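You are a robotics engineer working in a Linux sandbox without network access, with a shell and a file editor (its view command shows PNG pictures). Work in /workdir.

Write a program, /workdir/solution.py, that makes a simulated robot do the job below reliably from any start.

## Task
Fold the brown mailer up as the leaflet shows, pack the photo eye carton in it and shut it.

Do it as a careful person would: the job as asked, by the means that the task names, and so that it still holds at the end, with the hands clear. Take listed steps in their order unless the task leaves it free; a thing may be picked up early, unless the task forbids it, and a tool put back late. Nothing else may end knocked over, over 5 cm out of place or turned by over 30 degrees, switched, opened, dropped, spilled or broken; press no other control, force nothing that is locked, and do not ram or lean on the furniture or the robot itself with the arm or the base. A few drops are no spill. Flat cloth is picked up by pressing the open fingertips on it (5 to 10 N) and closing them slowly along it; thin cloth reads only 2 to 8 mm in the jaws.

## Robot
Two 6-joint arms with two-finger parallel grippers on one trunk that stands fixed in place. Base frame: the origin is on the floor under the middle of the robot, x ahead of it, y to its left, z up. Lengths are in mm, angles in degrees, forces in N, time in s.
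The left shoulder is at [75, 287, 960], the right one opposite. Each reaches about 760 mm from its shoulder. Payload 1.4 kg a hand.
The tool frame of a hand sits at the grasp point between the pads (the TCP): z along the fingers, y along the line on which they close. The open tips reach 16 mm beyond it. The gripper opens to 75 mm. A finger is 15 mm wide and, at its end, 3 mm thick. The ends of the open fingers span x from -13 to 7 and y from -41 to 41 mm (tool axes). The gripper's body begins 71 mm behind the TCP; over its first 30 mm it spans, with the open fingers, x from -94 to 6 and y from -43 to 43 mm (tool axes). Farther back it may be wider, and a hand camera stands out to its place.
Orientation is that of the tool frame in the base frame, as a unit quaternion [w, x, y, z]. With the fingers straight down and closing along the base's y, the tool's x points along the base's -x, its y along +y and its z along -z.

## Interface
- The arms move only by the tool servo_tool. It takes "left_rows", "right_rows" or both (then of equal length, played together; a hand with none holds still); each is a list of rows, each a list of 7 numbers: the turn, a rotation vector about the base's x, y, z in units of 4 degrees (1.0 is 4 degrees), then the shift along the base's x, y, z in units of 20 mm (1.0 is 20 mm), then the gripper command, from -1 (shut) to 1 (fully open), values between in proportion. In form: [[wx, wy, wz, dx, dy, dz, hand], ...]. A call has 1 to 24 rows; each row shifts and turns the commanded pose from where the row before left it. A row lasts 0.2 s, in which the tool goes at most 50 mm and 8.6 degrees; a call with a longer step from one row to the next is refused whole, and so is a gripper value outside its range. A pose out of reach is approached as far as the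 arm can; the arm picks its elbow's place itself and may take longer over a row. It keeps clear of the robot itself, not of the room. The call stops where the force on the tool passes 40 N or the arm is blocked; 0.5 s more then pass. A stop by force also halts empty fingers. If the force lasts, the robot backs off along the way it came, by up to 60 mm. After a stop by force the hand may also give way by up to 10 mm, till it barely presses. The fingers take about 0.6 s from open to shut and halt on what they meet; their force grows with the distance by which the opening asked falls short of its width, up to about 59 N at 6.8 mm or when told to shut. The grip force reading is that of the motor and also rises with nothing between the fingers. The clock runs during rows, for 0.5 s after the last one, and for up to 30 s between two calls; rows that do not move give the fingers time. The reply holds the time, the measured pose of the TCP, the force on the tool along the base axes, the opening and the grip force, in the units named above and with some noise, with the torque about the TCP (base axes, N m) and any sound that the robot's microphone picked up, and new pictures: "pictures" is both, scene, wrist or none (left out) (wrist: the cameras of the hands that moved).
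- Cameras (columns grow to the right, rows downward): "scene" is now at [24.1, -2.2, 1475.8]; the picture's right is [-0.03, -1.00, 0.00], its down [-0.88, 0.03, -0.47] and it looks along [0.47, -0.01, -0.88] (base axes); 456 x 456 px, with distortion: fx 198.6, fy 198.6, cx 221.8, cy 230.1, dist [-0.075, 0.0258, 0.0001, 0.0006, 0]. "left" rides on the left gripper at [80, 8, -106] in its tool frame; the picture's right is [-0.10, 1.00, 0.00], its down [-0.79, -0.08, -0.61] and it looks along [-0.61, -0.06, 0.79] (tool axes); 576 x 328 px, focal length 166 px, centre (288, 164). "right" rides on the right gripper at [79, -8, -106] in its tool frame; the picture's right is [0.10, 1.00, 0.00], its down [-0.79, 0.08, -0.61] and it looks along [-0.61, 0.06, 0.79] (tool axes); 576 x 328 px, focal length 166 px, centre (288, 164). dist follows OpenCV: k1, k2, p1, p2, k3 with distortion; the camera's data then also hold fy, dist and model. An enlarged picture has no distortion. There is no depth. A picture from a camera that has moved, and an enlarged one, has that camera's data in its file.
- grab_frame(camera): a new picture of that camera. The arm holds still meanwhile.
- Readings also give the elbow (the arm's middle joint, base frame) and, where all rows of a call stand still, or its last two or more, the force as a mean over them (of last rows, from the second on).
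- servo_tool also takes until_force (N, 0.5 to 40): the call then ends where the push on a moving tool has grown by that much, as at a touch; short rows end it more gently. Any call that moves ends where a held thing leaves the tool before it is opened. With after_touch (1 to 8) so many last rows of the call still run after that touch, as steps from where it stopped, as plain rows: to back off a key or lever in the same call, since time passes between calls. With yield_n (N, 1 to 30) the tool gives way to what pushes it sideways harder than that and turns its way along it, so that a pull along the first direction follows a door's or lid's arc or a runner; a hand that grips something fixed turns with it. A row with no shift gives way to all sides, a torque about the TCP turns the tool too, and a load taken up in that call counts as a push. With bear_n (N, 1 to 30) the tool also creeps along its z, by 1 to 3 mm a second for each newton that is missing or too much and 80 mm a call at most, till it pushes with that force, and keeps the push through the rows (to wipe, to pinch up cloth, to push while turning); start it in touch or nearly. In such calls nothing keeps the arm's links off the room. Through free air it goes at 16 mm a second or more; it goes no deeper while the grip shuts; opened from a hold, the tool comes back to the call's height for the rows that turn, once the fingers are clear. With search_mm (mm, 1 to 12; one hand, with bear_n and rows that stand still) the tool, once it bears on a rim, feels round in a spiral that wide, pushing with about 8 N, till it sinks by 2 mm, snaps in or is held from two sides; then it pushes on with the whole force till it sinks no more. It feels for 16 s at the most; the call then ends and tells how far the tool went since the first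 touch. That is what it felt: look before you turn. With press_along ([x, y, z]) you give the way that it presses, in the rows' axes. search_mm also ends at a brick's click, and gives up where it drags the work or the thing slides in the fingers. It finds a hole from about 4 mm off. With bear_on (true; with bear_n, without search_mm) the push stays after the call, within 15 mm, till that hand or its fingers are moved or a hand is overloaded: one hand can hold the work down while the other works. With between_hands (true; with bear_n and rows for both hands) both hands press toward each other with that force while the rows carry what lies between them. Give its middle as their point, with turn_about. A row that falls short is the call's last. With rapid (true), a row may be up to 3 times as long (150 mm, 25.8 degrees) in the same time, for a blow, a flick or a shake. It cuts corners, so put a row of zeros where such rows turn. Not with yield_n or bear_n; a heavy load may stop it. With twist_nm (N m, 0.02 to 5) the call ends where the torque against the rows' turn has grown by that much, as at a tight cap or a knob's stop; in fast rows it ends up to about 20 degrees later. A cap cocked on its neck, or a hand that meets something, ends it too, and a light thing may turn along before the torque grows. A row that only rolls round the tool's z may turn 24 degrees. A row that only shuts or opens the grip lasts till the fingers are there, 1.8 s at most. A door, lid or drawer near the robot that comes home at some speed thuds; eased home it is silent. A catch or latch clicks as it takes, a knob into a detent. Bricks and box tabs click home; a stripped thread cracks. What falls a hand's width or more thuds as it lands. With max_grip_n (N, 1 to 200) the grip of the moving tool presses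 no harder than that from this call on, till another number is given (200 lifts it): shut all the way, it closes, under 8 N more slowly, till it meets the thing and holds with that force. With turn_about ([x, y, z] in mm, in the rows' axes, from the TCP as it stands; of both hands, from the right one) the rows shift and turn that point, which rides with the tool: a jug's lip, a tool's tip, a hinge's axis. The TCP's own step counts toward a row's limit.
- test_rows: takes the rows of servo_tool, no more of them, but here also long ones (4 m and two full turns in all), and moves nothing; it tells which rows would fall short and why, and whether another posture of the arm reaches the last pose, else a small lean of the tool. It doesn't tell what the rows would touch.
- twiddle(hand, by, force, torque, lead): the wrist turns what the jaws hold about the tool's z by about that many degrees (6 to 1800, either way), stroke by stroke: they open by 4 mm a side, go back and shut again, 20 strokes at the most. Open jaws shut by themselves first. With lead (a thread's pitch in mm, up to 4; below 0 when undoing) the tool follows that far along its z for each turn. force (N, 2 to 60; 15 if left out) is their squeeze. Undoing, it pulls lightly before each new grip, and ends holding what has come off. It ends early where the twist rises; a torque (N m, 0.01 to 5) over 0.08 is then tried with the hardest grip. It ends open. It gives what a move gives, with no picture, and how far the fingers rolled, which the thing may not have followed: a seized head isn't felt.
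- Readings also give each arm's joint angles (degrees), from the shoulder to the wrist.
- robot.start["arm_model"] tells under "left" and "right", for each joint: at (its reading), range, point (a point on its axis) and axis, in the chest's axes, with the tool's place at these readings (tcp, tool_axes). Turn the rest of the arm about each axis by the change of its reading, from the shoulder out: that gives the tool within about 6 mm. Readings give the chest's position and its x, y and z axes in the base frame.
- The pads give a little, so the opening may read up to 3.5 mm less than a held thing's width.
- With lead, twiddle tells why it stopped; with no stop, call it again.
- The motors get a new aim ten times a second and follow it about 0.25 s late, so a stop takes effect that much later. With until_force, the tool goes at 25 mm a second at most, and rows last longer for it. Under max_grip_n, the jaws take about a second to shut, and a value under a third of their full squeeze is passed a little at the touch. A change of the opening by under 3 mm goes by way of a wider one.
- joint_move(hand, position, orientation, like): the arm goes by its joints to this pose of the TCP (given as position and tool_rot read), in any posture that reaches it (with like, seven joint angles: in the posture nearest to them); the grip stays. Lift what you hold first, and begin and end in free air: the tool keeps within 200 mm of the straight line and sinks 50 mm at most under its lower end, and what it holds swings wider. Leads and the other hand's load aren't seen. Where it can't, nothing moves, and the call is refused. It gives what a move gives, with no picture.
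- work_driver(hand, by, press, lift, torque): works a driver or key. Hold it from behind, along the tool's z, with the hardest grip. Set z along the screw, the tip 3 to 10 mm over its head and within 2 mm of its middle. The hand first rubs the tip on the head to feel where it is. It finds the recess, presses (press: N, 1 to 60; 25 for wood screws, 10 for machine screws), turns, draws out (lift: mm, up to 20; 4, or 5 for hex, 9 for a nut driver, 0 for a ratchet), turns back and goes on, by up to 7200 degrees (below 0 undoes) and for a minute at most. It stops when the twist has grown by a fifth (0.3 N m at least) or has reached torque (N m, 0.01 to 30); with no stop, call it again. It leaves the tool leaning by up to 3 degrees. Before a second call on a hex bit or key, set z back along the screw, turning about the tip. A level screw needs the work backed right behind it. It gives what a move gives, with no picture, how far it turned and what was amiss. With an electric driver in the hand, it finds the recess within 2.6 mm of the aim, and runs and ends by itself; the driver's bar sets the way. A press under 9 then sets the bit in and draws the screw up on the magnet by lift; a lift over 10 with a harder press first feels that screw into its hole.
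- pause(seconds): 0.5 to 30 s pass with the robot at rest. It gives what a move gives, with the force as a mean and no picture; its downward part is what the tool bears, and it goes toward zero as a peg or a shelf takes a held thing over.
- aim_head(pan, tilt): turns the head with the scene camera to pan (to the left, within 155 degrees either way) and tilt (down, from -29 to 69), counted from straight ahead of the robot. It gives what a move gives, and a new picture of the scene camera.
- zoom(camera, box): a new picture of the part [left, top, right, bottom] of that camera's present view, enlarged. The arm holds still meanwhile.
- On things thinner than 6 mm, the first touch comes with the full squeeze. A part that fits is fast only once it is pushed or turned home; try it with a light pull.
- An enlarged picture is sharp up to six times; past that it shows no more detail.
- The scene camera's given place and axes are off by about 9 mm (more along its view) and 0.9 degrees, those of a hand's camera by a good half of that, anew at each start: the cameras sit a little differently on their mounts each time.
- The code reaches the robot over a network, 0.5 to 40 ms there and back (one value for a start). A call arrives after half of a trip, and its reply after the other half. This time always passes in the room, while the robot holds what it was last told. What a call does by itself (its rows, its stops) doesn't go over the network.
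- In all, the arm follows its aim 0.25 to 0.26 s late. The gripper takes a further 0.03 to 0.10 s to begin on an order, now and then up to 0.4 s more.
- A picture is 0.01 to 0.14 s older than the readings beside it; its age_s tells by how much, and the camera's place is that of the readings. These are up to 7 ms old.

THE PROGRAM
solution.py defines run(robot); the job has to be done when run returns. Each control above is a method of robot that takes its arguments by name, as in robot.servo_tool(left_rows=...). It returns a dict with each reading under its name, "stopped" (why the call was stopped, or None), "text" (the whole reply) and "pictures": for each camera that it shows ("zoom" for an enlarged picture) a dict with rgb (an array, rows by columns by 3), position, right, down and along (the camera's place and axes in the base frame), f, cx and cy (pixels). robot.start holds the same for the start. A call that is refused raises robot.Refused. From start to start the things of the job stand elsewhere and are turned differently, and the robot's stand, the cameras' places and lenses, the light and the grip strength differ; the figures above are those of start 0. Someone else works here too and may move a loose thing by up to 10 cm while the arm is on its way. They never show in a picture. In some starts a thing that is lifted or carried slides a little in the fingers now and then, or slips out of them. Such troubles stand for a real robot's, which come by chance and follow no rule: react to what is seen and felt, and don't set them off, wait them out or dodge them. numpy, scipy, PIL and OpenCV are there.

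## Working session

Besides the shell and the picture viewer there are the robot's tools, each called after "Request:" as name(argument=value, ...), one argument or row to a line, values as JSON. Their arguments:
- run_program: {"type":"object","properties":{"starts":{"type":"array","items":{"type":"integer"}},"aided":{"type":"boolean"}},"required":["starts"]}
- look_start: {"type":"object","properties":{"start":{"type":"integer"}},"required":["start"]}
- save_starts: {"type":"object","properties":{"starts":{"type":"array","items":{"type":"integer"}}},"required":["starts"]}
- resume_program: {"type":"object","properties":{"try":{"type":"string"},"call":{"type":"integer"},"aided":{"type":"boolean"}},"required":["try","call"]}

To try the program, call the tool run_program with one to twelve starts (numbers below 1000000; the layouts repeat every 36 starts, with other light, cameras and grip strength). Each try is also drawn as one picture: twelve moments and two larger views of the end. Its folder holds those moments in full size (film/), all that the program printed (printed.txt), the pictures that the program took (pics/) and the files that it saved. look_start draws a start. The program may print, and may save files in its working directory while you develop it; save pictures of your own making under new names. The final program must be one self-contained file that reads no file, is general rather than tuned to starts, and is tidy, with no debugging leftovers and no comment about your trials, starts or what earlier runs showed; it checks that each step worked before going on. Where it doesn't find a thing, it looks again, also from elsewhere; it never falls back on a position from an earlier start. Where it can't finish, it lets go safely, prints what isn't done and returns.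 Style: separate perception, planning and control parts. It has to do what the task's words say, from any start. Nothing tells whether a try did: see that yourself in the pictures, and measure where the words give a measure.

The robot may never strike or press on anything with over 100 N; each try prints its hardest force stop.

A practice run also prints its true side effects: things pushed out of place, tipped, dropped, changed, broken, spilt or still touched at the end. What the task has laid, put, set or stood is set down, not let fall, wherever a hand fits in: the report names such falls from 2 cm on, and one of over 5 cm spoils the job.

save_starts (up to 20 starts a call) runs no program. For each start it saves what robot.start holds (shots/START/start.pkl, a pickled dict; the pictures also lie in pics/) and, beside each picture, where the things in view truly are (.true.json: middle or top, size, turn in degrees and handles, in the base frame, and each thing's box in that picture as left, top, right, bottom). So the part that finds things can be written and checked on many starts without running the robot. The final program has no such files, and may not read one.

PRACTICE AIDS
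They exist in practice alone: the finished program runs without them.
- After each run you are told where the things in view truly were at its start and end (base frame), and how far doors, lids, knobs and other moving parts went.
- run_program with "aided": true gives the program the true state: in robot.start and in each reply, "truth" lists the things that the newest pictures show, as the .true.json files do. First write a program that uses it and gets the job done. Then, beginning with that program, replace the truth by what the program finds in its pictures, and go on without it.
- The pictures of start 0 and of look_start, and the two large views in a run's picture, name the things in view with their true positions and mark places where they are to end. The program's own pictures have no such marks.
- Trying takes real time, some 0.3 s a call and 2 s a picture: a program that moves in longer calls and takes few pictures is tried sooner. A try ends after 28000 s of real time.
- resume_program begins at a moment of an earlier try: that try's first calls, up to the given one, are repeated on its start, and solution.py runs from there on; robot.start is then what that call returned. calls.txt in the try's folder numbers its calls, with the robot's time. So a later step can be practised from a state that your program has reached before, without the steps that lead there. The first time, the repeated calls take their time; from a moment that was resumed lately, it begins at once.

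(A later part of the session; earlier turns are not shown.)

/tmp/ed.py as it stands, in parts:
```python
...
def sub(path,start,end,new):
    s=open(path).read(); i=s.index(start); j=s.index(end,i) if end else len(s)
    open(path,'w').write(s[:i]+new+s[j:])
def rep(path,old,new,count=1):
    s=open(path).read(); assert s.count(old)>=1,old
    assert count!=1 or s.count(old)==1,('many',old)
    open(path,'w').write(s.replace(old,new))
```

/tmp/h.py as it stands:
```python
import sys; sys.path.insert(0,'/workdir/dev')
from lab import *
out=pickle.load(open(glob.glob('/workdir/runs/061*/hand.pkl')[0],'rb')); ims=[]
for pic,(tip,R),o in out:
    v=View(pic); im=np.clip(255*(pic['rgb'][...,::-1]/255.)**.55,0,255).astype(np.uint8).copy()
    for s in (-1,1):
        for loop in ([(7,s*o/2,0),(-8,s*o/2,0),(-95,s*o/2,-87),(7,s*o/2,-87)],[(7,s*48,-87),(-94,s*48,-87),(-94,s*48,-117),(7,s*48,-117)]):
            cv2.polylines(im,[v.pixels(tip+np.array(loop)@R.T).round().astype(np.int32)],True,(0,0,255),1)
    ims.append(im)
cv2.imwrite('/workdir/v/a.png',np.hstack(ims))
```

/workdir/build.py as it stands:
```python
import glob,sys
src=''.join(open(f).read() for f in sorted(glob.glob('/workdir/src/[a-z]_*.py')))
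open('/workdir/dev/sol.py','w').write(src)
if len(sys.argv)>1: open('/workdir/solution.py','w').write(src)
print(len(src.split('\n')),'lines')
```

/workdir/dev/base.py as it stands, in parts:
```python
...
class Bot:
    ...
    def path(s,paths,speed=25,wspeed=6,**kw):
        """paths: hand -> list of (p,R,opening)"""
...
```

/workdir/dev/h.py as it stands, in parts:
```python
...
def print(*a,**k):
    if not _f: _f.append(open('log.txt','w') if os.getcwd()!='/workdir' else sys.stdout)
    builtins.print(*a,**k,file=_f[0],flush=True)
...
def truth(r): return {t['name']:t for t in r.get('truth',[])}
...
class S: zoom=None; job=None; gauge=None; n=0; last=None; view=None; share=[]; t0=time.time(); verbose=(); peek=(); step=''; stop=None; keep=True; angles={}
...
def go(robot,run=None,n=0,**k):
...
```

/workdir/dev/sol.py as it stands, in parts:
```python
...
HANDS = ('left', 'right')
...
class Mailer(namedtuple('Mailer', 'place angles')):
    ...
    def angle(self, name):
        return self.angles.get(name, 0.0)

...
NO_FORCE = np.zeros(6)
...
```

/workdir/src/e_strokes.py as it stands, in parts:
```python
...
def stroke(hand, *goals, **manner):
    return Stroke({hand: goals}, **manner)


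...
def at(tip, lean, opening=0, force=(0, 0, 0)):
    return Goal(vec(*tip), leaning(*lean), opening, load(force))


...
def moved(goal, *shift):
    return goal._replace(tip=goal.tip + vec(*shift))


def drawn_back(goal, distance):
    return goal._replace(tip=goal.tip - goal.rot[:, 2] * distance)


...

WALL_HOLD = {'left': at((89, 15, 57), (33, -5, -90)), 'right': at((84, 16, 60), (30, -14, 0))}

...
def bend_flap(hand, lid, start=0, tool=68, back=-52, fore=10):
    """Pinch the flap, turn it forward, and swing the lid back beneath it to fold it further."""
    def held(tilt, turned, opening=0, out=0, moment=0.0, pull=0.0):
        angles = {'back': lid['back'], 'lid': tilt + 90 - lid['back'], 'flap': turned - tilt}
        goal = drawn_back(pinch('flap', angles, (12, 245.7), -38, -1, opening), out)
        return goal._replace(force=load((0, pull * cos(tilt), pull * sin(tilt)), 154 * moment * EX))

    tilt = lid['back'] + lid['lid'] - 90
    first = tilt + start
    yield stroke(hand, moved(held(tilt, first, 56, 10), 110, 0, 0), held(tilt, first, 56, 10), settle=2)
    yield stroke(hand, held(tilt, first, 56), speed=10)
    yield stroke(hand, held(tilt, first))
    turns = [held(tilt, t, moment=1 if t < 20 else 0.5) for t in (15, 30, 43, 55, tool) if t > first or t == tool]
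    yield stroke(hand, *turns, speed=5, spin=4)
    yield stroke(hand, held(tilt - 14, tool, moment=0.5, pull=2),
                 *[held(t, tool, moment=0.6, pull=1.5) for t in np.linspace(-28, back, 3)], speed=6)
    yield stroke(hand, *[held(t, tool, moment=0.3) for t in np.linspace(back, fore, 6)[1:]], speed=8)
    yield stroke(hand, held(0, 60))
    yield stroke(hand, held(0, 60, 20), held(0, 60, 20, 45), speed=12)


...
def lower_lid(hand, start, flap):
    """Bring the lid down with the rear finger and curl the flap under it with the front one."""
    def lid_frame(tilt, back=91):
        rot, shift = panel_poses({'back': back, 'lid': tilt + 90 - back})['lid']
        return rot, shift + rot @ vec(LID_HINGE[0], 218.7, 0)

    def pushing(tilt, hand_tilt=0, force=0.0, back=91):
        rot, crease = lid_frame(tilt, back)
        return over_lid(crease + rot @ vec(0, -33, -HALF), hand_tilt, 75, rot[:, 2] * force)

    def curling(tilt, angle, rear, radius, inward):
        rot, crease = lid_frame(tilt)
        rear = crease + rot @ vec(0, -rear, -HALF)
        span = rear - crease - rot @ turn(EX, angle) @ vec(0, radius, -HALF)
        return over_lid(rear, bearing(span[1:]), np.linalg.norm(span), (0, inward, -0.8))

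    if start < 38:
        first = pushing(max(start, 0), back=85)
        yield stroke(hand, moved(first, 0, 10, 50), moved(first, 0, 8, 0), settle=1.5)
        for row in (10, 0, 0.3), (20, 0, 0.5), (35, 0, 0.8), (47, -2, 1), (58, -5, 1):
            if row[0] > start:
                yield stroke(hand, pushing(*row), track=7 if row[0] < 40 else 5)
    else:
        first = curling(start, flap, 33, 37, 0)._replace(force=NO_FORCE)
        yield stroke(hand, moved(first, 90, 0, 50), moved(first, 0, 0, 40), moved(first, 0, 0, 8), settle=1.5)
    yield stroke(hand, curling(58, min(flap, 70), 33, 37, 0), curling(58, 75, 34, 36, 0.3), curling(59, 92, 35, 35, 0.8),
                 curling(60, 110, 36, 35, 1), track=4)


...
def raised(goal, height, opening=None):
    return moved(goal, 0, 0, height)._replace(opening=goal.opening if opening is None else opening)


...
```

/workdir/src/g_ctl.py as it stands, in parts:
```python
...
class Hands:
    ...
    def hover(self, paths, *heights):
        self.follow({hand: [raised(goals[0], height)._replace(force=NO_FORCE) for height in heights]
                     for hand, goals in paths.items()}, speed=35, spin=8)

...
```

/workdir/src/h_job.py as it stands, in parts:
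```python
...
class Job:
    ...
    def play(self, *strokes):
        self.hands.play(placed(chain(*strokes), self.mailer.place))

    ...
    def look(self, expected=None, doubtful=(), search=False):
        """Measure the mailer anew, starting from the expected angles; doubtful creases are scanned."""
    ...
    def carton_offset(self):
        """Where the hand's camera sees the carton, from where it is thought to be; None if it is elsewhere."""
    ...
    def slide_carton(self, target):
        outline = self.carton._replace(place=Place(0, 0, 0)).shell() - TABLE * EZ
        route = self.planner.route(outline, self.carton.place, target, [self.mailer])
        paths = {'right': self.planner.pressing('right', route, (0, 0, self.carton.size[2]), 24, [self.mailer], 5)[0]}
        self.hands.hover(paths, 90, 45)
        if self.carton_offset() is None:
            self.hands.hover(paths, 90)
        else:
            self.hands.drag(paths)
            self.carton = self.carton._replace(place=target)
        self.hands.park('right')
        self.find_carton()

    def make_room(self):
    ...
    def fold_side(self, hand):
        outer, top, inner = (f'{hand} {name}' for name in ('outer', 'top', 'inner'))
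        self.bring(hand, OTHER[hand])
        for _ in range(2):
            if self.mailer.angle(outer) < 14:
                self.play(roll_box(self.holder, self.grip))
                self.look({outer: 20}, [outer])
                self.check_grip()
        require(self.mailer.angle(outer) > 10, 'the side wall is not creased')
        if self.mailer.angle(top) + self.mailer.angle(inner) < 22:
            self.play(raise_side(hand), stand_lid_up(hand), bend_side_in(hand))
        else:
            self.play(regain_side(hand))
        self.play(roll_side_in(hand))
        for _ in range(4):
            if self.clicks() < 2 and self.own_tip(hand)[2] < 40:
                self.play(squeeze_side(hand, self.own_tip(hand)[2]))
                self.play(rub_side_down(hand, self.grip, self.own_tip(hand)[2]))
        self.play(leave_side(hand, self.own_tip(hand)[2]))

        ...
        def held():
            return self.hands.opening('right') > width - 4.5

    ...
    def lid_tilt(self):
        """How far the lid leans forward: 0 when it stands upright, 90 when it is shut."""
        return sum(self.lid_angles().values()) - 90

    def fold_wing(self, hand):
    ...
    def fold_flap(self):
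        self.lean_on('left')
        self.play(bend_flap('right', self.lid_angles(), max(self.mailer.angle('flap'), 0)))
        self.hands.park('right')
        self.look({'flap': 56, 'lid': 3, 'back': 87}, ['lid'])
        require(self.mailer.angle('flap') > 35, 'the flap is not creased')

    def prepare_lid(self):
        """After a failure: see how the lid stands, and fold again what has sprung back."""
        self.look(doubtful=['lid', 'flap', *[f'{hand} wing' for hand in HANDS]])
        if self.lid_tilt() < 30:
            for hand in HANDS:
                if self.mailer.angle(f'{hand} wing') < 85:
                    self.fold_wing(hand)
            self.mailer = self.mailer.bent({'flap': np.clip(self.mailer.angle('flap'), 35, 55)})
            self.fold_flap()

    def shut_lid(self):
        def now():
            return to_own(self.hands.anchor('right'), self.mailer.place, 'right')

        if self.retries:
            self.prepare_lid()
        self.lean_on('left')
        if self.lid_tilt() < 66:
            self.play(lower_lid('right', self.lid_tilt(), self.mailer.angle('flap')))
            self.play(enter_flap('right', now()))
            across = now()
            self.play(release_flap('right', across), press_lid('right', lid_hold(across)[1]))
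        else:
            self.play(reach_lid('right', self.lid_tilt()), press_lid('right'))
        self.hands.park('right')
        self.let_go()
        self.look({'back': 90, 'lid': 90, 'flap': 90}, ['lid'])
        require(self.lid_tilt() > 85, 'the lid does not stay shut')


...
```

```bash
cd /workdir && cat dev/ed.py && python3 - <<'EOF'
import sys; sys.path.insert(0,'dev')
from ed import *
E='src/e_strokes.py'; H='src/h_job.py'; G='src/g_ctl.py'
rep(E,"'right': at((84, 16, 60), (30, -14, 0))","'right': at((86, 16, 60), (30, -14, 0))")
rep(E,"""    first = tilt + start
    yield stroke(hand, moved(held(tilt, first, 56, 10), 110, 0, 0), held(tilt, first, 56, 10), settle=2)
    yield stroke(hand, held(tilt, first, 56), speed=10)
    yield stroke(hand, held(tilt, first))
""","""    first = min(tilt + start, tool)
    hanging = 1.5 * (held(tilt, tilt + start).tip - held(tilt, first).tip)
    beside, around = (moved(held(tilt, first, 56 + min(np.linalg.norm(hanging), 19), out), *hanging) for out in (10, 0))
    yield stroke(hand, moved(beside, 110, 0, 0), beside, settle=2)
    yield stroke(hand, around, speed=10)
    yield stroke(hand, held(tilt, first))
""")
rep(E,"""    yield stroke(hand, held(tilt - 14, tool, moment=0.5, pull=2),
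""","""    yield stroke(hand, *[held(t, tool, moment=0.5, pull=2) for t in np.arange(tilt - 14, -21, -14)],
""")
rep(E,"""    if start < 38:
        first = pushing(max(start, 0), back=85)
        yield stroke(hand, moved(first, 0, 10, 50), moved(first, 0, 8, 0), settle=1.5)
        for row in (10, 0, 0.3), (20, 0, 0.5), (35, 0, 0.8), (47, -2, 1), (58, -5, 1):
            if row[0] > start:
                yield stroke(hand, pushing(*row), track=7 if row[0] < 40 else 5)
    else:
        first = curling(start, flap, 33, 37, 0)._replace(force=NO_FORCE)
        yield stroke(hand, moved(first, 90, 0, 50), moved(first, 0, 0, 40), moved(first, 0, 0, 8), settle=1.5)
""","""    first = pushing(max(start, 0), back=85)
    yield stroke(hand, moved(first, 0, 10, 50), moved(first, 0, 8, 0), settle=1.5)
    for row in (10, 0, 0.3), (20, 0, 0.5), (35, 0, 0.8), (47, -2, 1), (58, -5, 1):
        if row[0] > start:
            yield stroke(hand, pushing(*row), track=7 if row[0] < 40 else 5)
""")
sub(H,"    def prepare_lid(self):","    def shut_lid(self):",'''    def prepare_lid(self):
        """After a failure: stand the lid up again unless its flap is in, and fold anew what has sprung back."""
        self.look(doubtful=['lid', 'flap'])
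        if self.lid_tilt() < 66:
            self.fold_flap()
            self.look(doubtful=[f'{hand} wing' for hand in HANDS])
            for hand in HANDS:
                if self.mailer.angle(f'{hand} wing') < 85:
                    self.fold_wing(hand)

''')
rep(H,"if self.mailer.angle(top) + self.mailer.angle(inner) < 22:","if self.mailer.angle(outer) < 75 and self.mailer.angle(top) + self.mailer.angle(inner) < 22:")
rep(H,"""        self.hands.hover(paths, 90, 45)
        if self.carton_offset() is None:
            self.hands.hover(paths, 90)
        else:
""","""        self.hands.hover(paths, 90)
        self.hands.play([stroke('right', raised(drawn_back(paths['right'][0], 35), 12)._replace(force=NO_FORCE))])
        if self.carton_offset() is None:
            self.hands.hover(paths, 90)
        else:
            self.hands.hover(paths, 20)
""")
EOF
sed -n '/def prepare_lid/,/def shut_lid/p' src/h_job.py; sed -n '1,/def spare_spot/p' src/f_places.py; grep -n "" runs/134_start20/calls.txt | sed -n 332,345p | tr '\n' ';'
```

```text
import re
def sub(path,start,end,new):
    s=open(path).read(); i=s.index(start); j=s.index(end,i) if end else len(s)
    open(path,'w').write(s[:i]+new+s[j:])
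def rep(path,old,new,count=1):
    s=open(path).read(); assert s.count(old)>=1,old
    assert count!=1 or s.count(old)==1,('many',old)
    open(path,'w').write(s.replace(old,new))
    def prepare_lid(self):
        """After a failure: stand the lid up again unless its flap is in, and fold anew what has sprung back."""
        self.look(doubtful=['lid', 'flap'])
        if self.lid_tilt() < 66:
            self.fold_flap()
            self.look(doubtful=[f'{hand} wing' for hand in HANDS])
            for hand in HANDS:
                if self.mailer.angle(f'{hand} wing') < 85:
                    self.fold_wing(hand)

    def shut_lid(self):


# ----------------------------------------------------------------------- planning: the places

STAND = 150.0    # no part of a low arm may come nearer to the robot's stand
AMPLE = 2.0      # margins count in units of what is needed; more than this is no better
OVERHANG = 25
DRAG_SPOTS = [(x * s, y) for s in (1, -1) for x, y in ((60, -25), (60, 25), (120, 30), (120, -30), (178, 0), (55, 135), (55, 190))]
PARK = {'left': Goal(vec(230, 480, 930), axes(-EZ, -EX), 0, NO_FORCE),
        'right': Goal(vec(250, -450, 930), axes(-EZ, -EX), 0, NO_FORCE)}
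WALLS_UP = {'back': 88, 'front': 90}
Stage = namedtuple('Stage', 'angles rests strokes')


def side_angles(hand, locked=True):
    """The creases of a side when it is locked, or when it has been rolled in and has sprung open."""
    return {f'{hand} {name}': 90 if locked else angle
            for name, angle in (('front ear', 81), ('back ear', 81), ('outer', 50), ('top', 25), ('inner', 60))}


def stages():
    """For each part of the work: the mailer's shape, the points that must lie on the table, the strokes."""
    def side(hand):
        holder, grip = OTHER[hand], HOLD_GRIP[OTHER[hand]]
        strokes = chain([stroke(holder, front_grip(grip, 90, 8))], fold_ears(hand), roll_box(holder, grip),
                        raise_side(hand), stand_lid_up(hand), bend_side_in(hand), roll_side_in(hand),
                        squeeze_side(hand, 17), rub_side_down(hand, grip, 20), leave_side(hand))
        if hand == 'left':
            strokes = chain(strokes, leave_front(holder, grip), take_front(hand, HOLD_GRIP[hand], 90))
        return Stage({**WALLS_UP, **(side_angles('left') if hand == 'right' else {})},
                     [(SIGN[holder] * (grip.x + 12), -66, 0)] + [(SIGN[hand] * x, -50, 0) for x in (110, 160)], strokes)

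    floor = [(x, y, 0) for x in (-102, 102) for y in (-65, 65)]
    grip, lid, across = SCOOP_GRIP, {'back': 87, 'lid': 0}, on_lid(60, 74, 20, 50, 0)
    walls = chain(pitch_floor(grip), push_back_over(grip, 30), crush_back(grip, vec(68, 27, 38)), push_front_over(grip),
                  crush_front(vec(80, -27, 37)), take_front('right', HOLD_GRIP['right'], 86))
    shutting = chain(leave_front('left', HOLD_GRIP['left']), hold_wall('right'), bend_wing('left', lid),
                     crush_wing('left', lid), hold_wall('left'), bend_wing('right', lid), crush_wing('right', lid),
                     bend_flap('right', lid), lower_lid('right', 0, 53), enter_flap('right', across),
                     release_flap('right', on_lid(71, 74, 31, 50, 0)), press_lid('right'))
    return {'scoop': Stage({}, [], scoop_front()), 'walls': Stage({}, floor, walls), 'left': side('left'),
            'right': side('right'),
            'lid': Stage({**WALLS_UP, **side_angles('left'), **side_angles('right')},
                         [(x, -56, 0) for x in (-93, 93)], shutting)}


def moments(strokes):
    """Each goal of the strokes as (hand, goal, the other hand's goal at that time)."""
    now = {}
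    for item in strokes:
        now.update({hand: goals[-1] for hand, goals in item.paths.items()})
        for hand, goals in item.paths.items():
            yield from ((hand, goal, now.get(OTHER[hand]) if goal is goals[-1] else None) for goal in goals)


def best_option(options, checks, margin):
    """Of rows (most margin, cost, option), the one whose least margin less its cost is the greatest."""
    best, choice, checks = -np.inf, None, list(checks)
    for most, cost, option in sorted(options, key=lambda row: row[1] - row[0]):
        if most - cost <= best:
            break
        for index, check in enumerate(checks):
            most = min(most, margin(option, check))
            if most - cost <= best + 0.03:
                checks.insert(0, checks.pop(index))
                break
        else:
            best, choice = most - cost, (option, most)
    if choice is None:
        raise Failure('there is no room on the table')
    return choice


class Planner:
    """Chooses where and how to work, so that the arms reach and nothing else is touched."""

    def __init__(self, arms, edge, leaflet, others):
        self.arms, self.edge, self.leaflet, self.others, self.stand = arms, edge, leaflet, others, STAND
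        self.stages = {name: stage._replace(strokes=list(stage.strokes)) for name, stage in stages().items()}

    def room(self, points, cartons=()):
        """How far these points are from the leaflet, the other things and these cartons."""
        gaps = [sin(36) * (points[..., 2] - TABLE) - cos(36) * self.leaflet.beyond(points)]
        return np.min(gaps + [carton.gap(points) for carton in (*self.others, *cartons)], 0)

    def balls(self, hand, goal):
        """The balls of an arm at a goal, and its margin to its joints' limits and to the stand."""
        arm = self.arms[hand]
        q, limit = arm.readings(goal.tip, goal.rot)
        centres, radii = arm.spheres(q + arm.errors[:6])
        lead = q + arm.give(q, arm.bearable(q, goal.force)) if goal.force.any() else q
        aimed = arm.spheres(lead)[0] if goal.force.any() else centres - arm.errors[12:15]
        stand = (np.maximum(aimed[:, 0] - self.stand, aimed[:, 2] - 910) - radii).min()
        limit = min(limit, (lead - Arm.LOW).min(), (Arm.HIGH - lead).min())
        return centres + arm.errors[12:15], radii, min(limit / 12, stand / 20)

    def margin(self, hand, goal, other=None, cartons=()):
        centres, radii, margin = self.balls(hand, goal)
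        margin = min(margin, (self.room(centres, cartons) - radii).min() / 15 + 0.5)
        if other is not None:
            others, sizes, _ = self.balls(OTHER[hand], other)
            gap = (np.linalg.norm(centres[:, None] - others, axis=2) - radii[:, None] - sizes).min()
            margin = min(margin, (gap + 30) / 15)
        return margin

    def place_for(self, name, near, cartons):
        """The best place of the mailer for a stage, and its margin."""
        stage, normal, options = self.stages[name], self.edge.normal, []
        outline = card_points(stage.angles, np.vstack([RIM[RIM[:, 5] < 0][::3, :3], GRID[::11]]))
        for yaw in bearing(normal) - 90 + np.arange(-56, 17, 6):
            rot = turn(EZ, yaw)
            if stage.rests:
                depths = -(stage.rests @ rot.T @ normal).min() + np.arange(0, 170, 18)
            else:
                depths = [-OVERHANG - rot @ vec(SCOOP_GRIP.x, -109.3, 0) @ normal]
            for depth, x in product(depths, np.arange(290, 480, 12)):
                place = Place(x, (self.edge.offset + depth - x * normal[0]) / normal[1], yaw)
                room = self.room(place.world(outline), cartons).min()
                cost = np.linalg.norm((place.values() - near.values()) * vec(1, 1, 2)) / 600
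                options.append((min((room - 4) / 14, AMPLE), cost, place))

        def margin(place, check):
            hand, goal, other = check
            return self.margin(hand, to_world(goal, place, hand), other and to_world(other, place, OTHER[hand]), cartons)

        return best_option(options, moments(stage.strokes), margin)

    def places(self, start, cartons):
        """A place for each stage, and the least margin of all."""
        places, least = {}, AMPLE
        for name in self.stages:
            start, margin = self.place_for(name, start, cartons)
            places[name], least = start, min(least, margin)
        return places, least

    def route(self, outline, start, end, cartons=(), hand=None, hold=None):
        """Places by which a thing with this outline slides from start to end without meeting the others."""
        def way(via):
            corners = [start, Place(*via, start.yaw), Place(*via, end.yaw), end] if via else [start, end]
            return [start] + [between(a, b, s) for a, b in zip(corners, corners[1:]) for s in np.arange(1, 7) / 6]

        def merit(via):
            places = way(via)
            room = [self.room(place.world(outline), cartons).min() for place in places]
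            steps = np.diff([place.origin for place in places], axis=0)
            reach = min(self.margin(hand, to_world(hold, place, hand)) for place in places[::6]) if hand else AMPLE
            return (min(*room, 15, 30 * reach) + 0.1 * np.minimum(room, 15).mean()
                    - 0.02 * np.linalg.norm(steps, axis=1).sum() - bool(via))

        vias = [between(start, end, 0.5).origin + vec(x, y, 0) for x, y in product(range(-90, 91, 30), repeat=2)]
        return way(max([None] + [tuple(via[:2]) for via in vias if self.edge.beyond(via) > 70], key=merit))

    def pressing(self, hand, route, spot, opening, cartons=(), force=7):
        """The goals of a hand that presses on a spot of a sliding thing, and their margin."""
        def goal(lean, index):
            outward = turn(EZ, lean[1]) @ unit((tips[index] - self.arms[hand].shoulder) * LEVEL)
            rot = axes(outward * sin(lean[0]) - EZ * cos(lean[0]), -outward)
            way = unit(tips[min(index + 1, len(tips) - 1)] - tips[max(index - 1, 0)])
            return Goal(tips[index] + 7 * sin(lean[0]) * EZ, rot, opening, load(force * (0.65 * way - EZ)))

        def margin(lean, check):
            return self.margin(hand, moved(goal(lean, check[0]), 0, 0, check[1]), cartons=cartons)

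        tips = [place.world(spot) for place in route]
        options = [(AMPLE, lean[0] / 60 + abs(lean[1]) / 200, lean) for lean in product((8, 18, 28, 38), (0, -25, 25))]
        checks = [(index, 0) for index in range(0, len(route), 3)] + [(0, 80), (len(route) - 1, 80)]
        lean, least = best_option(options, checks, margin)
        return [goal(lean, index) for index in range(len(route))], least

    def drag_blank(self, route, cartons):
        """The paths of both hands as they press on two spots of the blank that lie well apart."""
        def margin(paths, index):
            return self.margin('right', paths['right'][index], paths['left'][index]) - 0.5

        spots = [(x, y, 2 * HALF) for x, y in DRAG_SPOTS if self.edge.beyond(route[-1].world((x, y, 0))) > 20]
        options = []
        for (left, a), (right, b) in product(*([self.pressing(hand, route, spot, 0, cartons) for spot in spots] for hand in HANDS)):
            apart = np.array([one.tip - other.tip for one, other in zip(left, right)])
            options.append((min(a, b, np.linalg.norm(apart[0]) / 60 - 2, apart[:, 1].min() / 60),
                            left[0].rot[2, 2] + right[0].rot[2, 2], dict(left=left, right=right)))
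        return best_option(options, range(0, len(route), 3), margin)[0]

    def lookouts(self, hand, place):
        """Varied poses from which a hand's camera sees the flat blank."""
        shoulder, middle = self.arms[hand].shoulder, place.world((0, 20, 0))
        middle[0] = max(middle[0], 370)
        outward = unit((middle - shoulder) * LEVEL)
        aside, reach = np.cross(EZ, outward), (middle - shoulder) @ outward
        for out, side, roll, farther, across, height in (
                (30, 0, 0, 0, 0, 120), (12, 25, 70, -40, -50, 70), (45, 0, 85, 30, 60, 70),
                (12, -25, -70, -40, 50, 70), (45, 0, -85, 30, -60, 70), (10, 0, 0, -30, 0, 50)):
            rot = axes(outward * sin(out) / cos(out) + aside * sin(side) / cos(side) - EZ, -outward) @ turn(EZ, roll)
            radius = np.clip(reach + farther, 330, 460 if out < 20 else 560)
            goal = Goal(middle + outward * (radius - reach) + aside * across + EZ * height, rot, 0, NO_FORCE)
            goals = [moved(goal, shift, 0, 0) for shift in (0, 25, 50, 75)]
            yield from [goal for goal in goals if self.margin(hand, goal) > 0.9][:1]

    def workroom(self, places):
        """Balls, as rows of (x, y, z, radius), that fill what the mailer and the hands take up near the table."""
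        rows = []
        for name, place in places.items():
            stage = self.stages[name]
            rows += [(*point, 20) for point in Mailer(place, stage.angles).points(GRID[::7])]
            for hand, goal, _ in moments(stage.strokes):
                rows += list(np.column_stack(self.balls(hand, to_world(goal, place, hand))[:2]))
        return np.array([row for row in rows if row[2] - row[3] < TABLE + 50])

    def spare_spot(self, carton, mailer, workroom=(), reach=560, clear=20):
332:332 610.0 s servo_tool;333:333 610.0 s zoom;334:334 610.1 s zoom;335:335 616.7 s servo_tool;336:336 617.4 s servo_tool;337:337 618.1 s joint_move;338:338 620.7 s servo_tool;339:339 624.7 s servo_tool;340:340 625.5 s joint_move;341:341 625.5 s zoom;342:342 625.6 s zoom;343:343 626.1 s zoom;344:344 626.3 s zoom;345:345 626.4 s zoom;
```

```bash
cd /workdir && python3 build.py && cat > solution.py <<'EOF'
import sys; sys.path.insert(0,'/workdir/dev')
from h import *
import sol
def run(robot):
    m=truth(robot.start)['brown mailer']['centre']
    real=[(366,77),(472,156),(268,78)]
    if not any(abs(m[0]-x)+abs(m[1]-y)<6 for x,y in real):
        _low=sol.lower_lid
        def low(hand,start,flap):
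            L=list(_low(hand,start,flap))
            if S.job.retries==0 and S.step=='shut_lid':
                print('SABOTAGE'); L[-1]=L[-1]._replace(paths={hand:L[-1].paths[hand][:2]})
            return L
        sol.lower_lid=low
    go(robot,tries=4,peek=('shut_lid',),fine=True,only=('lid','flap','B','F','Lw','Rw'),verbose=('lock_side_r',))
EOF
```

```text
2365 lines
```

Request:
run_program(
  starts=[21,57,93,129,20,56,24,54,55,58,82],
  aided=true,
)

```text
start 21: the program ran to its end; ended at 849 s after 531 calls; force stops 0; side effects: none; picture: runs/135_start21/film.png
truly, at the start (base frame, mm): brown mailer middle [366.0, 77.0, 731.0], turned -30.0 degrees; photo eye carton middle [589.0, -55.0, 743.0], turned 111.0 degrees; brown mailer inside top [368.0, 81.0, 733.0], turned -30.0 degrees; brown mailer left back ear middle [309.0, 206.0, 731.0], turned to 0.0 degrees (shut 90.0, open 0.0); brown mailer left lid wing middle [363.0, 271.0, 731.0], turned to 0.0 degrees (shut 90.0, open 0.0); brown mailer back wall middle [408.0, 149.0, 731.0], turned to -0.0 degrees (shut 90.0, open 0.0); brown mailer left outer wall middle [263.0, 138.0, 731.0], turned to -0.0 degrees (shut 90.0, open 0.0); brown mailer left wall top middle [237.0, 153.0, 731.0], turned to 0.0 degrees (shut 90.0, open 0.0); brown mailer lid middle [449.0, 219.0, 731.0], turned to -0.0 degrees (shut 90.0, open 0.0); brown mailer left inner wall middle [212.0, 168.0, 731.0], turned to 0.0 degrees (shut 90.0, open 0.0); brown mailer tuck flap middle [489.0, 286.0, 731.0], turned to -0.0 degrees (shut 90.0, open 0.0); brown mailer left front ear middle [226.0, 65.0, 731.0], turned to -0.0 degrees (shut 90.0, open 0.0); brown mailer right lid wing middle [537.0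, 169.0, 731.0], turned to 0.0 degrees (shut 90.0, open 0.0); brown mailer front wall middle [324.0, 6.0, 731.0], turned to 0.0 degrees (shut 90.0, open 0.0); brown mailer right back ear middle [506.0, 89.0, 731.0], turned to 0.0 degrees (shut 90.0, open 0.0); brown mailer right outer wall middle [470.0, 16.0, 731.0], turned to -0.0 degrees (shut 90.0, open 0.0)
truly, at the end (base frame, mm): brown mailer middle [383.0, 48.0, 731.0], turned -88.0 degrees; photo eye carton middle [385.0, 27.0, 746.0], turned 90.0 degrees; brown mailer inside top [387.0, 48.0, 733.0], turned -88.0 degrees; brown mailer left front ear middle [346.0, 137.0, 758.0], turned to 89.5 degrees (shut 90.0, open 0.0); brown mailer left wall top middle [380.0, 138.0, 785.0], turned to 83.2 degrees (shut 90.0, open 0.0); brown mailer left outer wall middle [380.0, 141.0, 758.0], turned to 89.5 degrees (shut 90.0, open 0.0); brown mailer left inner wall middle [380.0, 134.0, 759.0], turned to 96.0 degrees (shut 90.0, open 0.0); brown mailer left lid wing middle [380.0, 130.0, 763.0], turned to 89.1 degrees (shut 90.0, open 0.0); brown mailer left back ear middle [411.0, 139.0, 756.0], turned to 89.5 degrees (shut 90.0, open 0.0)
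truly, parts that move: brown mailer left back ear turns from 90 (shut) to 0 (open) degrees: 0 at the start, -26.3 to 149.6 on the way, 89.5 at the end; brown mailer left lid wing turns from 90 (shut) to 0 (open) degrees: 0 at the start, -0.3 to 172 on the way, 89.1 at the end; brown mailer back wall turns from 90 (shut) to 0 (open) degrees: -0 at the start, -0.1 to 148.9 on the way, 91.4 at the end; brown mailer left outer wall turns from 90 (shut) to 0 (open) degrees: -0 at the start, -0 to 90.5 on the way, 89.5 at the end; brown mailer left wall top turns from 90 (shut) to 0 (open) degrees: 0 at the start, 0 to 98.6 on the way, 83.2 at the end; brown mailer lid turns from 90 (shut) to 0 (open) degrees: -0 at the start, -40 to 91 on the way, 90.9 at the end; brown mailer left inner wall turns from 90 (shut) to 0 (open) degrees: 0 at the start, 0 to 110.2 on the way, 96 at the end; brown mailer tuck flap turns from 90 (shut) to 0 (open) degrees: -0 at the start, -0.2 to 115.8 on the way, 88.5 at the end

start 57: the program ran to its end; ended at 838 s after 527 calls; force stops 0; side effects: none; picture: runs/135_start57/film.png
truly, at the start (base frame, mm): brown mailer middle [366.0, 77.0, 731.0], turned -30.0 degrees; photo eye carton middle [589.0, -55.0, 743.0], turned 111.0 degrees; brown mailer inside top [368.0, 81.0, 733.0], turned -30.0 degrees; brown mailer left back ear middle [309.0, 206.0, 731.0], turned to 0.0 degrees (shut 90.0, open 0.0); brown mailer left lid wing middle [363.0, 271.0, 731.0], turned to 0.0 degrees (shut 90.0, open 0.0); brown mailer back wall middle [408.0, 149.0, 731.0], turned to -0.0 degrees (shut 90.0, open 0.0); brown mailer left outer wall middle [263.0, 138.0, 731.0], turned to -0.0 degrees (shut 90.0, open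 0.0); brown mailer left wall top middle [237.0, 153.0, 731.0], turned to 0.0 degrees (shut 90.0, open 0.0); brown mailer lid middle [449.0, 219.0, 731.0], turned to -0.0 degrees (shut 90.0, open 0.0); brown mailer left inner wall middle [212.0, 168.0, 731.0], turned to 0.0 degrees (shut 90.0, open 0.0); brown mailer tuck flap middle [489.0, 286.0, 731.0], turned to -0.0 degrees (shut 90.0, open 0.0); brown mailer left front ear middle [226.0, 65.0, 731.0], turned to -0.0 degrees (shut 90.0, open 0.0); brown mailer right lid wing middle [537.0, 169.0, 731.0], turned to 0.0 degrees (shut 90.0, open 0.0); brown mailer front wall middle [324.0, 6.0, 731.0], turned to 0.0 degrees (shut 90.0, open 0.0); brown mailer right back ear middle [506.0, 90.0, 731.0], turned to 0.0 degrees (shut 90.0, open 0.0); brown mailer right outer wall middle [470.0, 16.0, 731.0], turned to -0.0 degrees (shut 90.0, open 0.0)
truly, at the end (base frame, mm): brown mailer middle [387.0, 48.0, 731.0], turned -91.0 degrees; photo eye carton middle [384.0, 31.0, 746.0], turned 88.0 degrees; brown mailer inside top [391.0, 48.0, 733.0], turned -91.0 degrees; brown mailer left front ear middle [354.0, 139.0, 759.0], turned to 89.4 degrees (shut 90.0, open 0.0); brown mailer left wall top middle [389.0, 138.0, 785.0], turned to 82.7 degrees (shut 90.0, open 0.0); brown mailer left outer wall middle [389.0, 142.0, 758.0], turned to 89.5 degrees (shut 90.0, open 0.0); brown mailer left inner wall middle [388.0, 134.0, 759.0], turned to 96.5 degrees (shut 90.0, open 0.0); brown mailer left lid wing middle [388.0, 127.0, 763.0], turned to 100.3 degrees (shut 90.0, open 0.0); leaflet middle [654.0, 451.0, 863.0], turned -40.0 degrees; brown mailer left back ear middle [420.0, 137.0, 756.0], turned to 89.5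 degrees (shut 90.0, open 0.0)
truly, parts that move: brown mailer left back ear turns from 90 (shut) to 0 (open) degrees: 0 at the start, -25.6 to 150.4 on the way, 89.5 at the end; brown mailer left lid wing turns from 90 (shut) to 0 (open) degrees: 0 at the start, -0.7 to 169.8 on the way, 100.3 at the end; brown mailer back wall turns from 90 (shut) to 0 (open) degrees: -0 at the start, -0.1 to 148.7 on the way, 91.3 at the end; brown mailer left outer wall turns from 90 (shut) to 0 (open) degrees: -0 at the start, -0 to 90.5 on the way, 89.5 at the end; brown mailer left wall top turns from 90 (shut) to 0 (open) degrees: 0 at the start, 0 to 99 on the way, 82.7 at the end; brown mailer lid turns from 90 (shut) to 0 (open) degrees: -0 at the start, -39.4 to 91.1 on the way, 91.1 at the end; brown mailer left inner wall turns from 90 (shut) to 0 (open) degrees: 0 at the start, 0 to 109.7 on the way, 96.5 at the end; brown mailer tuck flap turns from 90 (shut) to 0 (open) degrees: -0 at the start, -0.1 to 115.3 on the way, 88.3 at the end

start 93: the program ran to its end; ended at 800 s after 493 calls; force stops 0; side effects: none; picture: runs/135_start93/film.png
truly, at the start (base frame, mm): brown mailer middle [366.0, 77.0, 731.0], turned -30.0 degrees; photo eye carton middle [589.0, -55.0, 743.0], turned 111.0 degrees; brown mailer inside top [368.0, 81.0, 733.0], turned -30.0 degrees; brown mailer left back ear middle [309.0, 206.0, 731.0], turned to 0.0 degrees (shut 90.0, open 0.0); brown mailer left outer wall middle [263.0, 138.0, 731.0], turned to -0.0 degrees (shut 90.0, open 0.0); brown mailer left wall top middle [237.0, 153.0, 731.0], turned to 0.0 degrees (shut 90.0, open 0.0); brown mailer left inner wall middle [212.0, 168.0, 731.0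], turned to 0.0 degrees (shut 90.0, open 0.0); brown mailer left lid wing middle [363.0, 271.0, 731.0], turned to 0.0 degrees (shut 90.0, open 0.0); brown mailer back wall middle [408.0, 149.0, 731.0], turned to -0.0 degrees (shut 90.0, open 0.0); brown mailer left front ear middle [226.0, 65.0, 731.0], turned to -0.0 degrees (shut 90.0, open 0.0); brown mailer lid middle [449.0, 219.0, 731.0], turned to -0.0 degrees (shut 90.0, open 0.0); brown mailer front wall middle [324.0, 6.0, 731.0], turned to 0.0 degrees (shut 90.0, open 0.0); brown mailer tuck flap middle [489.0, 286.0, 731.0], turned to -0.0 degrees (shut 90.0, open 0.0); brown mailer right back ear middle [506.0, 89.0, 731.0], turned to 0.0 degrees (shut 90.0, open 0.0); brown mailer right outer wall middle [470.0, 16.0, 731.0], turned to -0.0 degrees (shut 90.0, open 0.0); brown mailer right lid wing middle [537.0, 169.0, 731.0], turned to 0.0 degrees (shut 90.0, open 0.0)
truly, at the end (base frame, mm): brown mailer middle [390.0, 38.0, 731.0], turned -90.0 degrees; photo eye carton middle [393.0, 21.0, 746.0], turned 91.0 degrees; brown mailer left front ear middle [355.0, 128.0, 759.0], turned to 89.4 degrees (shut 90.0, open 0.0); brown mailer left wall top middle [390.0, 128.0, 785.0], turned to 83.1 degrees (shut 90.0, open 0.0); brown mailer left outer wall middle [390.0, 132.0, 758.0], turned to 89.5 degrees (shut 90.0, open 0.0); brown mailer left inner wall middle [390.0, 125.0, 759.0], turned to 96.0 degrees (shut 90.0, open 0.0); brown mailer left lid wing middle [390.0, 119.0, 763.0], turned to 94.4 degrees (shut 90.0, open 0.0); leaflet middle [654.0, 451.0, 863.0], turned -40.0 degrees; brown mailer right front ear middle [356.0, -52.0, 759.0], turned to 89.4 degrees (shut 90.0, open 0.0);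 brown mailer right wall top middle [391.0, -52.0, 785.0], turned to 83.3 degrees (shut 90.0, open 0.0); brown mailer left back ear middle [421.0, 129.0, 756.0], turned to 89.5 degrees (shut 90.0, open 0.0)
truly, parts that move: brown mailer left back ear turns from 90 (shut) to 0 (open) degrees: 0 at the start, -25.4 to 149.5 on the way, 89.5 at the end; brown mailer left outer wall turns from 90 (shut) to 0 (open) degrees: -0 at the start, -0 to 90.5 on the way, 89.5 at the end; brown mailer left wall top turns from 90 (shut) to 0 (open) degrees: 0 at the start, 0 to 98.9 on the way, 83.1 at the end; brown mailer left inner wall turns from 90 (shut) to 0 (open) degrees: 0 at the start, 0 to 110.2 on the way, 96 at the end; brown mailer left lid wing turns from 90 (shut) to 0 (open) degrees: 0 at the start, 0 to 169.9 on the way, 94.4 at the end; brown mailer back wall turns from 90 (shut) to 0 (open) degrees: -0 at the start, -0 to 148.6 on the way, 91.4 at the end; brown mailer left front ear turns from 90 (shut) to 0 (open) degrees: -0 at the start, -15.8 to 153.5 on the way, 89.4 at the end; brown mailer lid turns from 90 (shut) to 0 (open) degrees: -0 at the start, -38.5 to 91 on the way, 90.9 at the end

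start 129: the program ran to its end; ended at 628 s after 361 calls; force stops 0; side effects: none; picture: runs/135_start129/film.png
truly, at the start (base frame, mm): brown mailer middle [366.0, 77.0, 731.0], turned -30.0 degrees; photo eye carton middle [589.0, -55.0, 743.0], turned 111.0 degrees; brown mailer inside top [368.0, 81.0, 733.0], turned -30.0 degrees; brown mailer left back ear middle [309.0, 206.0, 731.0], turned to 0.0 degrees (shut 90.0, open 0.0); brown mailer left lid wing middle [363.0, 271.0, 731.0], turned to 0.0 degrees (shut 90.0, open 0.0); brown mailer back wall middle [408.0, 149.0, 731.0], turned to -0.0 degrees (shut 90.0, open 0.0); brown mailer left outer wall middle [263.0, 138.0, 731.0], turned to -0.0 degrees (shut 90.0, open 0.0); brown mailer lid middle [449.0, 219.0, 731.0], turned to -0.0 degrees (shut 90.0, open 0.0); brown mailer left wall top middle [237.0, 153.0, 731.0], turned to 0.0 degrees (shut 90.0, open 0.0); brown mailer left inner wall middle [212.0, 168.0, 731.0], turned to 0.0 degrees (shut 90.0, open 0.0); brown mailer tuck flap middle [489.0, 286.0, 731.0], turned to -0.0 degrees (shut 90.0, open 0.0); brown mailer left front ear middle [226.0, 65.0, 731.0], turned to -0.0 degrees (shut 90.0, open 0.0); brown mailer front wall middle [324.0, 6.0, 731.0], turned to 0.0 degrees (shut 90.0, open 0.0); brown mailer right lid wing middle [537.0, 169.0, 731.0], turned to 0.0 degrees (shut 90.0, open 0.0); brown mailer right back ear middle [506.0, 90.0, 731.0], turned to 0.0 degrees (shut 90.0, open 0.0); brown mailer right outer wall middle [470.0, 16.0, 731.0], turned to -0.0 degrees (shut 90.0, open 0.0)
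truly, at the end (base frame, mm): brown mailer middle [282.0, 273.0, 731.0], turned -113.0 degrees; photo eye carton middle [386.0, 32.0, 743.0], turned -91.0 degrees; brown mailer inside top [285.0, 272.0, 733.0], turned -113.0 degrees; brown mailer left wall top middle [317.0, 356.0, 785.0], turned to 83.2 degrees (shut 90.0, open 0.0); brown mailer left lid wing middle [377.0, 343.0, 841.0], turned to 1.2 degrees (shut 90.0, open 0.0); brown mailer left front ear middle [288.0, 369.0, 757.0], turned to 89.5 degrees (shut 90.0, open 0.0); brown mailer left outer wall middle [318.0, 359.0, 758.0], turned to 89.5 degrees (shut 90.0, open 0.0); brown mailer left inner wall middle [316.0, 353.0, 759.0], turned to 96.0 degrees (shut 90.0, open 0.0); brown mailer tuck flap middle [340.0, 248.0, 917.0], turned to 0.4 degrees (shut 90.0, open 0.0); brown mailer left back ear middle [347.0, 343.0, 758.0], turned to 89.5 degrees (shut 90.0, open 0.0); brown mailer front wall middle [229.0, 296.0, 758.0], turned to 89.6 degrees (shut 90.0, open 0.0); brown mailer lid middle [338.0, 249.0, 839.0], turned to 0.4 degrees (shut 90.0, open 0.0); brown mailer back wall middle [335.0, 251.0, 758.0], turned to 87.5 degrees (shut 90.0, open 0.0); brown mailer right wall top middle [246.0, 190.0, 785.0], turned to 83.5 degrees (shut 90.0, open 0.0); brown mailer right front ear middle [217.0, 203.0, 757.0], turned to 89.5 degrees (shut 90.0, open 0.0); brown mailer right inner wall middle [248.0, 194.0, 759.0], turned to 95.7 degrees (shut 90.0, open 0.0)
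truly, parts that move: brown mailer left back ear turns from 90 (shut) to 0 (open) degrees: 0 at the start, -26.9 to 151.1 on the way, 89.5 at the end; brown mailer left lid wing turns from 90 (shut) to 0 (open) degrees: 0 at the start, 0 to 1.4 on the way, 1.2 at the end; brown mailer back wall turns from 90 (shut) to 0 (open) degrees: -0 at the start, -0 to 149.1 on the way, 87.5 at the end; brown mailer left outer wall turns from 90 (shut) to 0 (open) degrees: -0 at the start, -0 to 90.5 on the way, 89.5 at the end; brown mailer lid turns from 90 (shut) to 0 (open) degrees: -0 at the start, -1.5 to 4.5 on the way, 0.4 at the end; brown mailer left wall top turns from 90 (shut) to 0 (open) degrees: 0 at the start, 0 to 98.9 on the way, 83.2 at the end; brown mailer left inner wall turns from 90 (shut) to 0 (open) degrees: 0 at the start, 0 to 110.2 on the way, 96 at the end; brown mailer tuck flap turns from 90 (shut) to 0 (open) degrees: -0 at the start, -0 to 0.4 on the way, 0.4 at the end

start 20: the program ran to its end; ended at 876 s after 547 calls; force stops 1, the hardest at 40 N; side effects: none; picture: runs/135_start20/film.png
truly, at the start (base frame, mm): brown mailer middle [472.0, 156.0, 731.0], turned -45.0 degrees; photo eye carton middle [687.0, -112.0, 743.0], turned 79.0 degrees; brown mailer inside top [475.0, 159.0, 733.0], turned -45.0 degrees; brown mailer left front ear middle [334.0, 179.0, 731.0], turned to -0.0 degrees (shut 90.0, open 0.0); brown mailer left outer wall middle [388.0, 241.0, 731.0], turned to -0.0 degrees (shut 90.0, open 0.0); brown mailer left wall top middle [367.0, 262.0, 731.0], turned to 0.0 degrees (shut 90.0, open 0.0); brown mailer left inner wall middle [346.0, 283.0, 731.0], turned to 0.0 degrees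 (shut 90.0, open 0.0); brown mailer front wall middle [414.0, 97.0, 731.0], turned to 0.0 degrees (shut 90.0, open 0.0); brown mailer left back ear middle [449.0, 295.0, 731.0], turned to 0.0 degrees (shut 90.0, open 0.0); brown mailer back wall middle [531.0, 215.0, 731.0], turned to -0.0 degrees (shut 90.0, open 0.0); brown mailer right front ear middle [495.0, 17.0, 731.0], turned to -0.0 degrees (shut 90.0, open 0.0); brown mailer right outer wall middle [557.0, 71.0, 731.0], turned to -0.0 degrees (shut 90.0, open 0.0); brown mailer left lid wing middle [518.0, 345.0, 731.0], turned to 0.0 degrees (shut 90.0, open 0.0); brown mailer right wall top middle [578.0, 50.0, 731.0], turned to 0.0 degrees (shut 90.0, open 0.0); brown mailer lid middle [589.0, 272.0, 731.0], turned to -0.0 degrees (shut 90.0, open 0.0); brown mailer right back ear middle [611.0, 132.0, 731.0], turned to 0.0 degrees (shut 90.0, open 0.0)
truly, at the end (base frame, mm): brown mailer middle [355.0, 143.0, 731.0], turned -91.0 degrees; brown mailer inside top [359.0, 143.0, 733.0], turned -91.0 degrees; brown mailer left wall top middle [356.0, 233.0, 784.0], turned to 91.1 degrees (shut 90.0, open 0.0); brown mailer left front ear middle [324.0, 233.0, 757.0], turned to 89.5 degrees (shut 90.0, open 0.0); brown mailer left outer wall middle [356.0, 236.0, 758.0], turned to 89.5 degrees (shut 90.0, open 0.0); brown mailer left inner wall middle [356.0, 229.0, 758.0], turned to 88.1 degrees (shut 90.0, open 0.0); brown mailer left lid wing middle [356.0, 225.0, 763.0], turned to 90.0 degrees (shut 90.0, open 0.0); brown mailer left back ear middle [388.0, 233.0, 756.0], turned to 89.5 degrees (shut 90.0, open 0.0); brown mailer front wall middle [298.0, 144.0, 758.0], turned to 88.9 degrees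 (shut 90.0, open 0.0); brown mailer tuck flap middle [301.0, 144.0, 757.0], turned to 88.6 degrees (shut 90.0, open 0.0); brown mailer lid middle [355.0, 143.0, 782.0], turned to 90.9 degrees (shut 90.0, open 0.0); brown mailer back wall middle [411.0, 142.0, 758.0], turned to 91.4 degrees (shut 90.0, open 0.0)
truly, parts that move: brown mailer left front ear turns from 90 (shut) to 0 (open) degrees: -0 at the start, -32.4 to 158.3 on the way, 89.5 at the end; brown mailer left outer wall turns from 90 (shut) to 0 (open) degrees: -0 at the start, -0 to 90.5 on the way, 89.5 at the end; brown mailer left wall top turns from 90 (shut) to 0 (open) degrees: 0 at the start, 0 to 99.2 on the way, 91.1 at the end; brown mailer left inner wall turns from 90 (shut) to 0 (open) degrees: 0 at the start, 0 to 110.9 on the way, 88.1 at the end; brown mailer front wall turns from 90 (shut) to 0 (open) degrees: 0 at the start, -5.5 to 148.6 on the way, 88.9 at the end; brown mailer left back ear turns from 90 (shut) to 0 (open) degrees: 0 at the start, -34.4 to 147.2 on the way, 89.5 at the end; brown mailer back wall turns from 90 (shut) to 0 (open) degrees: -0 at the start, -0.1 to 150.9 on the way, 91.4 at the end; brown mailer right front ear turns from 90 (shut) to 0 (open) degrees: -0 at the start, -32.4 to 160.1 on the way, 89.5 at the end

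start 56: the program ran to its end; ended at 1046 s after 642 calls; force stops 0; side effects: none; picture: runs/135_start56/film.png
truly, at the start (base frame, mm): brown mailer middle [472.0, 156.0, 731.0], turned -45.0 degrees; photo eye carton middle [687.0, -112.0, 743.0], turned 79.0 degrees; brown mailer inside top [475.0, 159.0, 733.0], turned -45.0 degrees; brown mailer left inner wall middle [346.0, 283.0, 731.0], turned to 0.0 degrees (shut 90.0, open 0.0); brown mailer left wall top middle [367.0, 262.0, 731.0], turned to 0.0 degrees (shut 90.0, open 0.0); brown mailer left back ear middle [449.0, 295.0, 731.0], turned to 0.0 degrees (shut 90.0, open 0.0); brown mailer left outer wall middle [388.0, 241.0, 731.0], turned to -0.0 degrees (shut 90.0, open 0.0); brown mailer left lid wing middle [518.0, 344.0, 731.0], turned to 0.0 degrees (shut 90.0, open 0.0); brown mailer left front ear middle [334.0, 179.0, 731.0], turned to -0.0 degrees (shut 90.0, open 0.0)
truly, at the end (base frame, mm): brown mailer middle [361.0, 184.0, 731.0], turned -93.0 degrees; photo eye carton middle [362.0, 203.0, 746.0], turned 87.0 degrees; brown mailer inside top [365.0, 184.0, 733.0], turned -93.0 degrees; brown mailer left lid wing middle [365.0, 266.0, 805.0], turned to 91.5 degrees (shut 90.0, open 0.0); brown mailer left front ear middle [334.0, 276.0, 757.0], turned to 89.5 degrees (shut 90.0, open 0.0); brown mailer left wall top middle [366.0, 275.0, 785.0], turned to 86.9 degrees (shut 90.0, open 0.0); brown mailer left outer wall middle [366.0, 278.0, 758.0], turned to 89.5 degrees (shut 90.0, open 0.0); brown mailer left inner wall middle [366.0, 271.0, 759.0], turned to 92.3 degrees (shut 90.0, open 0.0); brown mailer tuck flap middle [309.0, 187.0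, 850.0], turned to 48.6 degrees (shut 90.0, open 0.0); brown mailer left back ear middle [397.0, 273.0, 756.0], turned to 89.5 degrees (shut 90.0, open 0.0); brown mailer front wall middle [305.0, 187.0, 758.0], turned to 90.1 degrees (shut 90.0, open 0.0); brown mailer lid middle [374.0, 184.0, 819.0], turned to 49.6 degrees (shut 90.0, open 0.0); brown mailer back wall middle [417.0, 182.0, 758.0], turned to 91.4 degrees (shut 90.0, open 0.0); brown mailer right lid wing middle [357.0, 102.0, 805.0], turned to 88.6 degrees (shut 90.0, open 0.0)
truly, parts that move: brown mailer left inner wall turns from 90 (shut) to 0 (open) degrees: 0 at the start, 0 to 109.8 on the way, 92.3 at the end; brown mailer left wall top turns from 90 (shut) to 0 (open) degrees: 0 at the start, 0 to 99.1 on the way, 86.9 at the end; brown mailer left back ear turns from 90 (shut) to 0 (open) degrees: 0 at the start, -26.1 to 148.8 on the way, 89.5 at the end; brown mailer left outer wall turns from 90 (shut) to 0 (open) degrees: -0 at the start, -0 to 90.5 on the way, 89.5 at the end; brown mailer left lid wing turns from 90 (shut) to 0 (open) degrees: 0 at the start, 0 to 172 on the way, 91.5 at the end; brown mailer left front ear turns from 90 (shut) to 0 (open) degrees: -0 at the start, -16.6 to 156 on the way, 89.5 at the end; brown mailer back wall turns from 90 (shut) to 0 (open) degrees: -0 at the start, -0 to 148.9 on the way, 91.4 at the end; brown mailer front wall turns from 90 (shut) to 0 (open) degrees: 0 at the start, 0 to 142.8 on the way, 90.1 at the end

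start 24: the program ran to its end; ended at 984 s after 597 calls; force stops 2, the hardest at 40 N; side effects: none; picture: runs/135_start24/film.png
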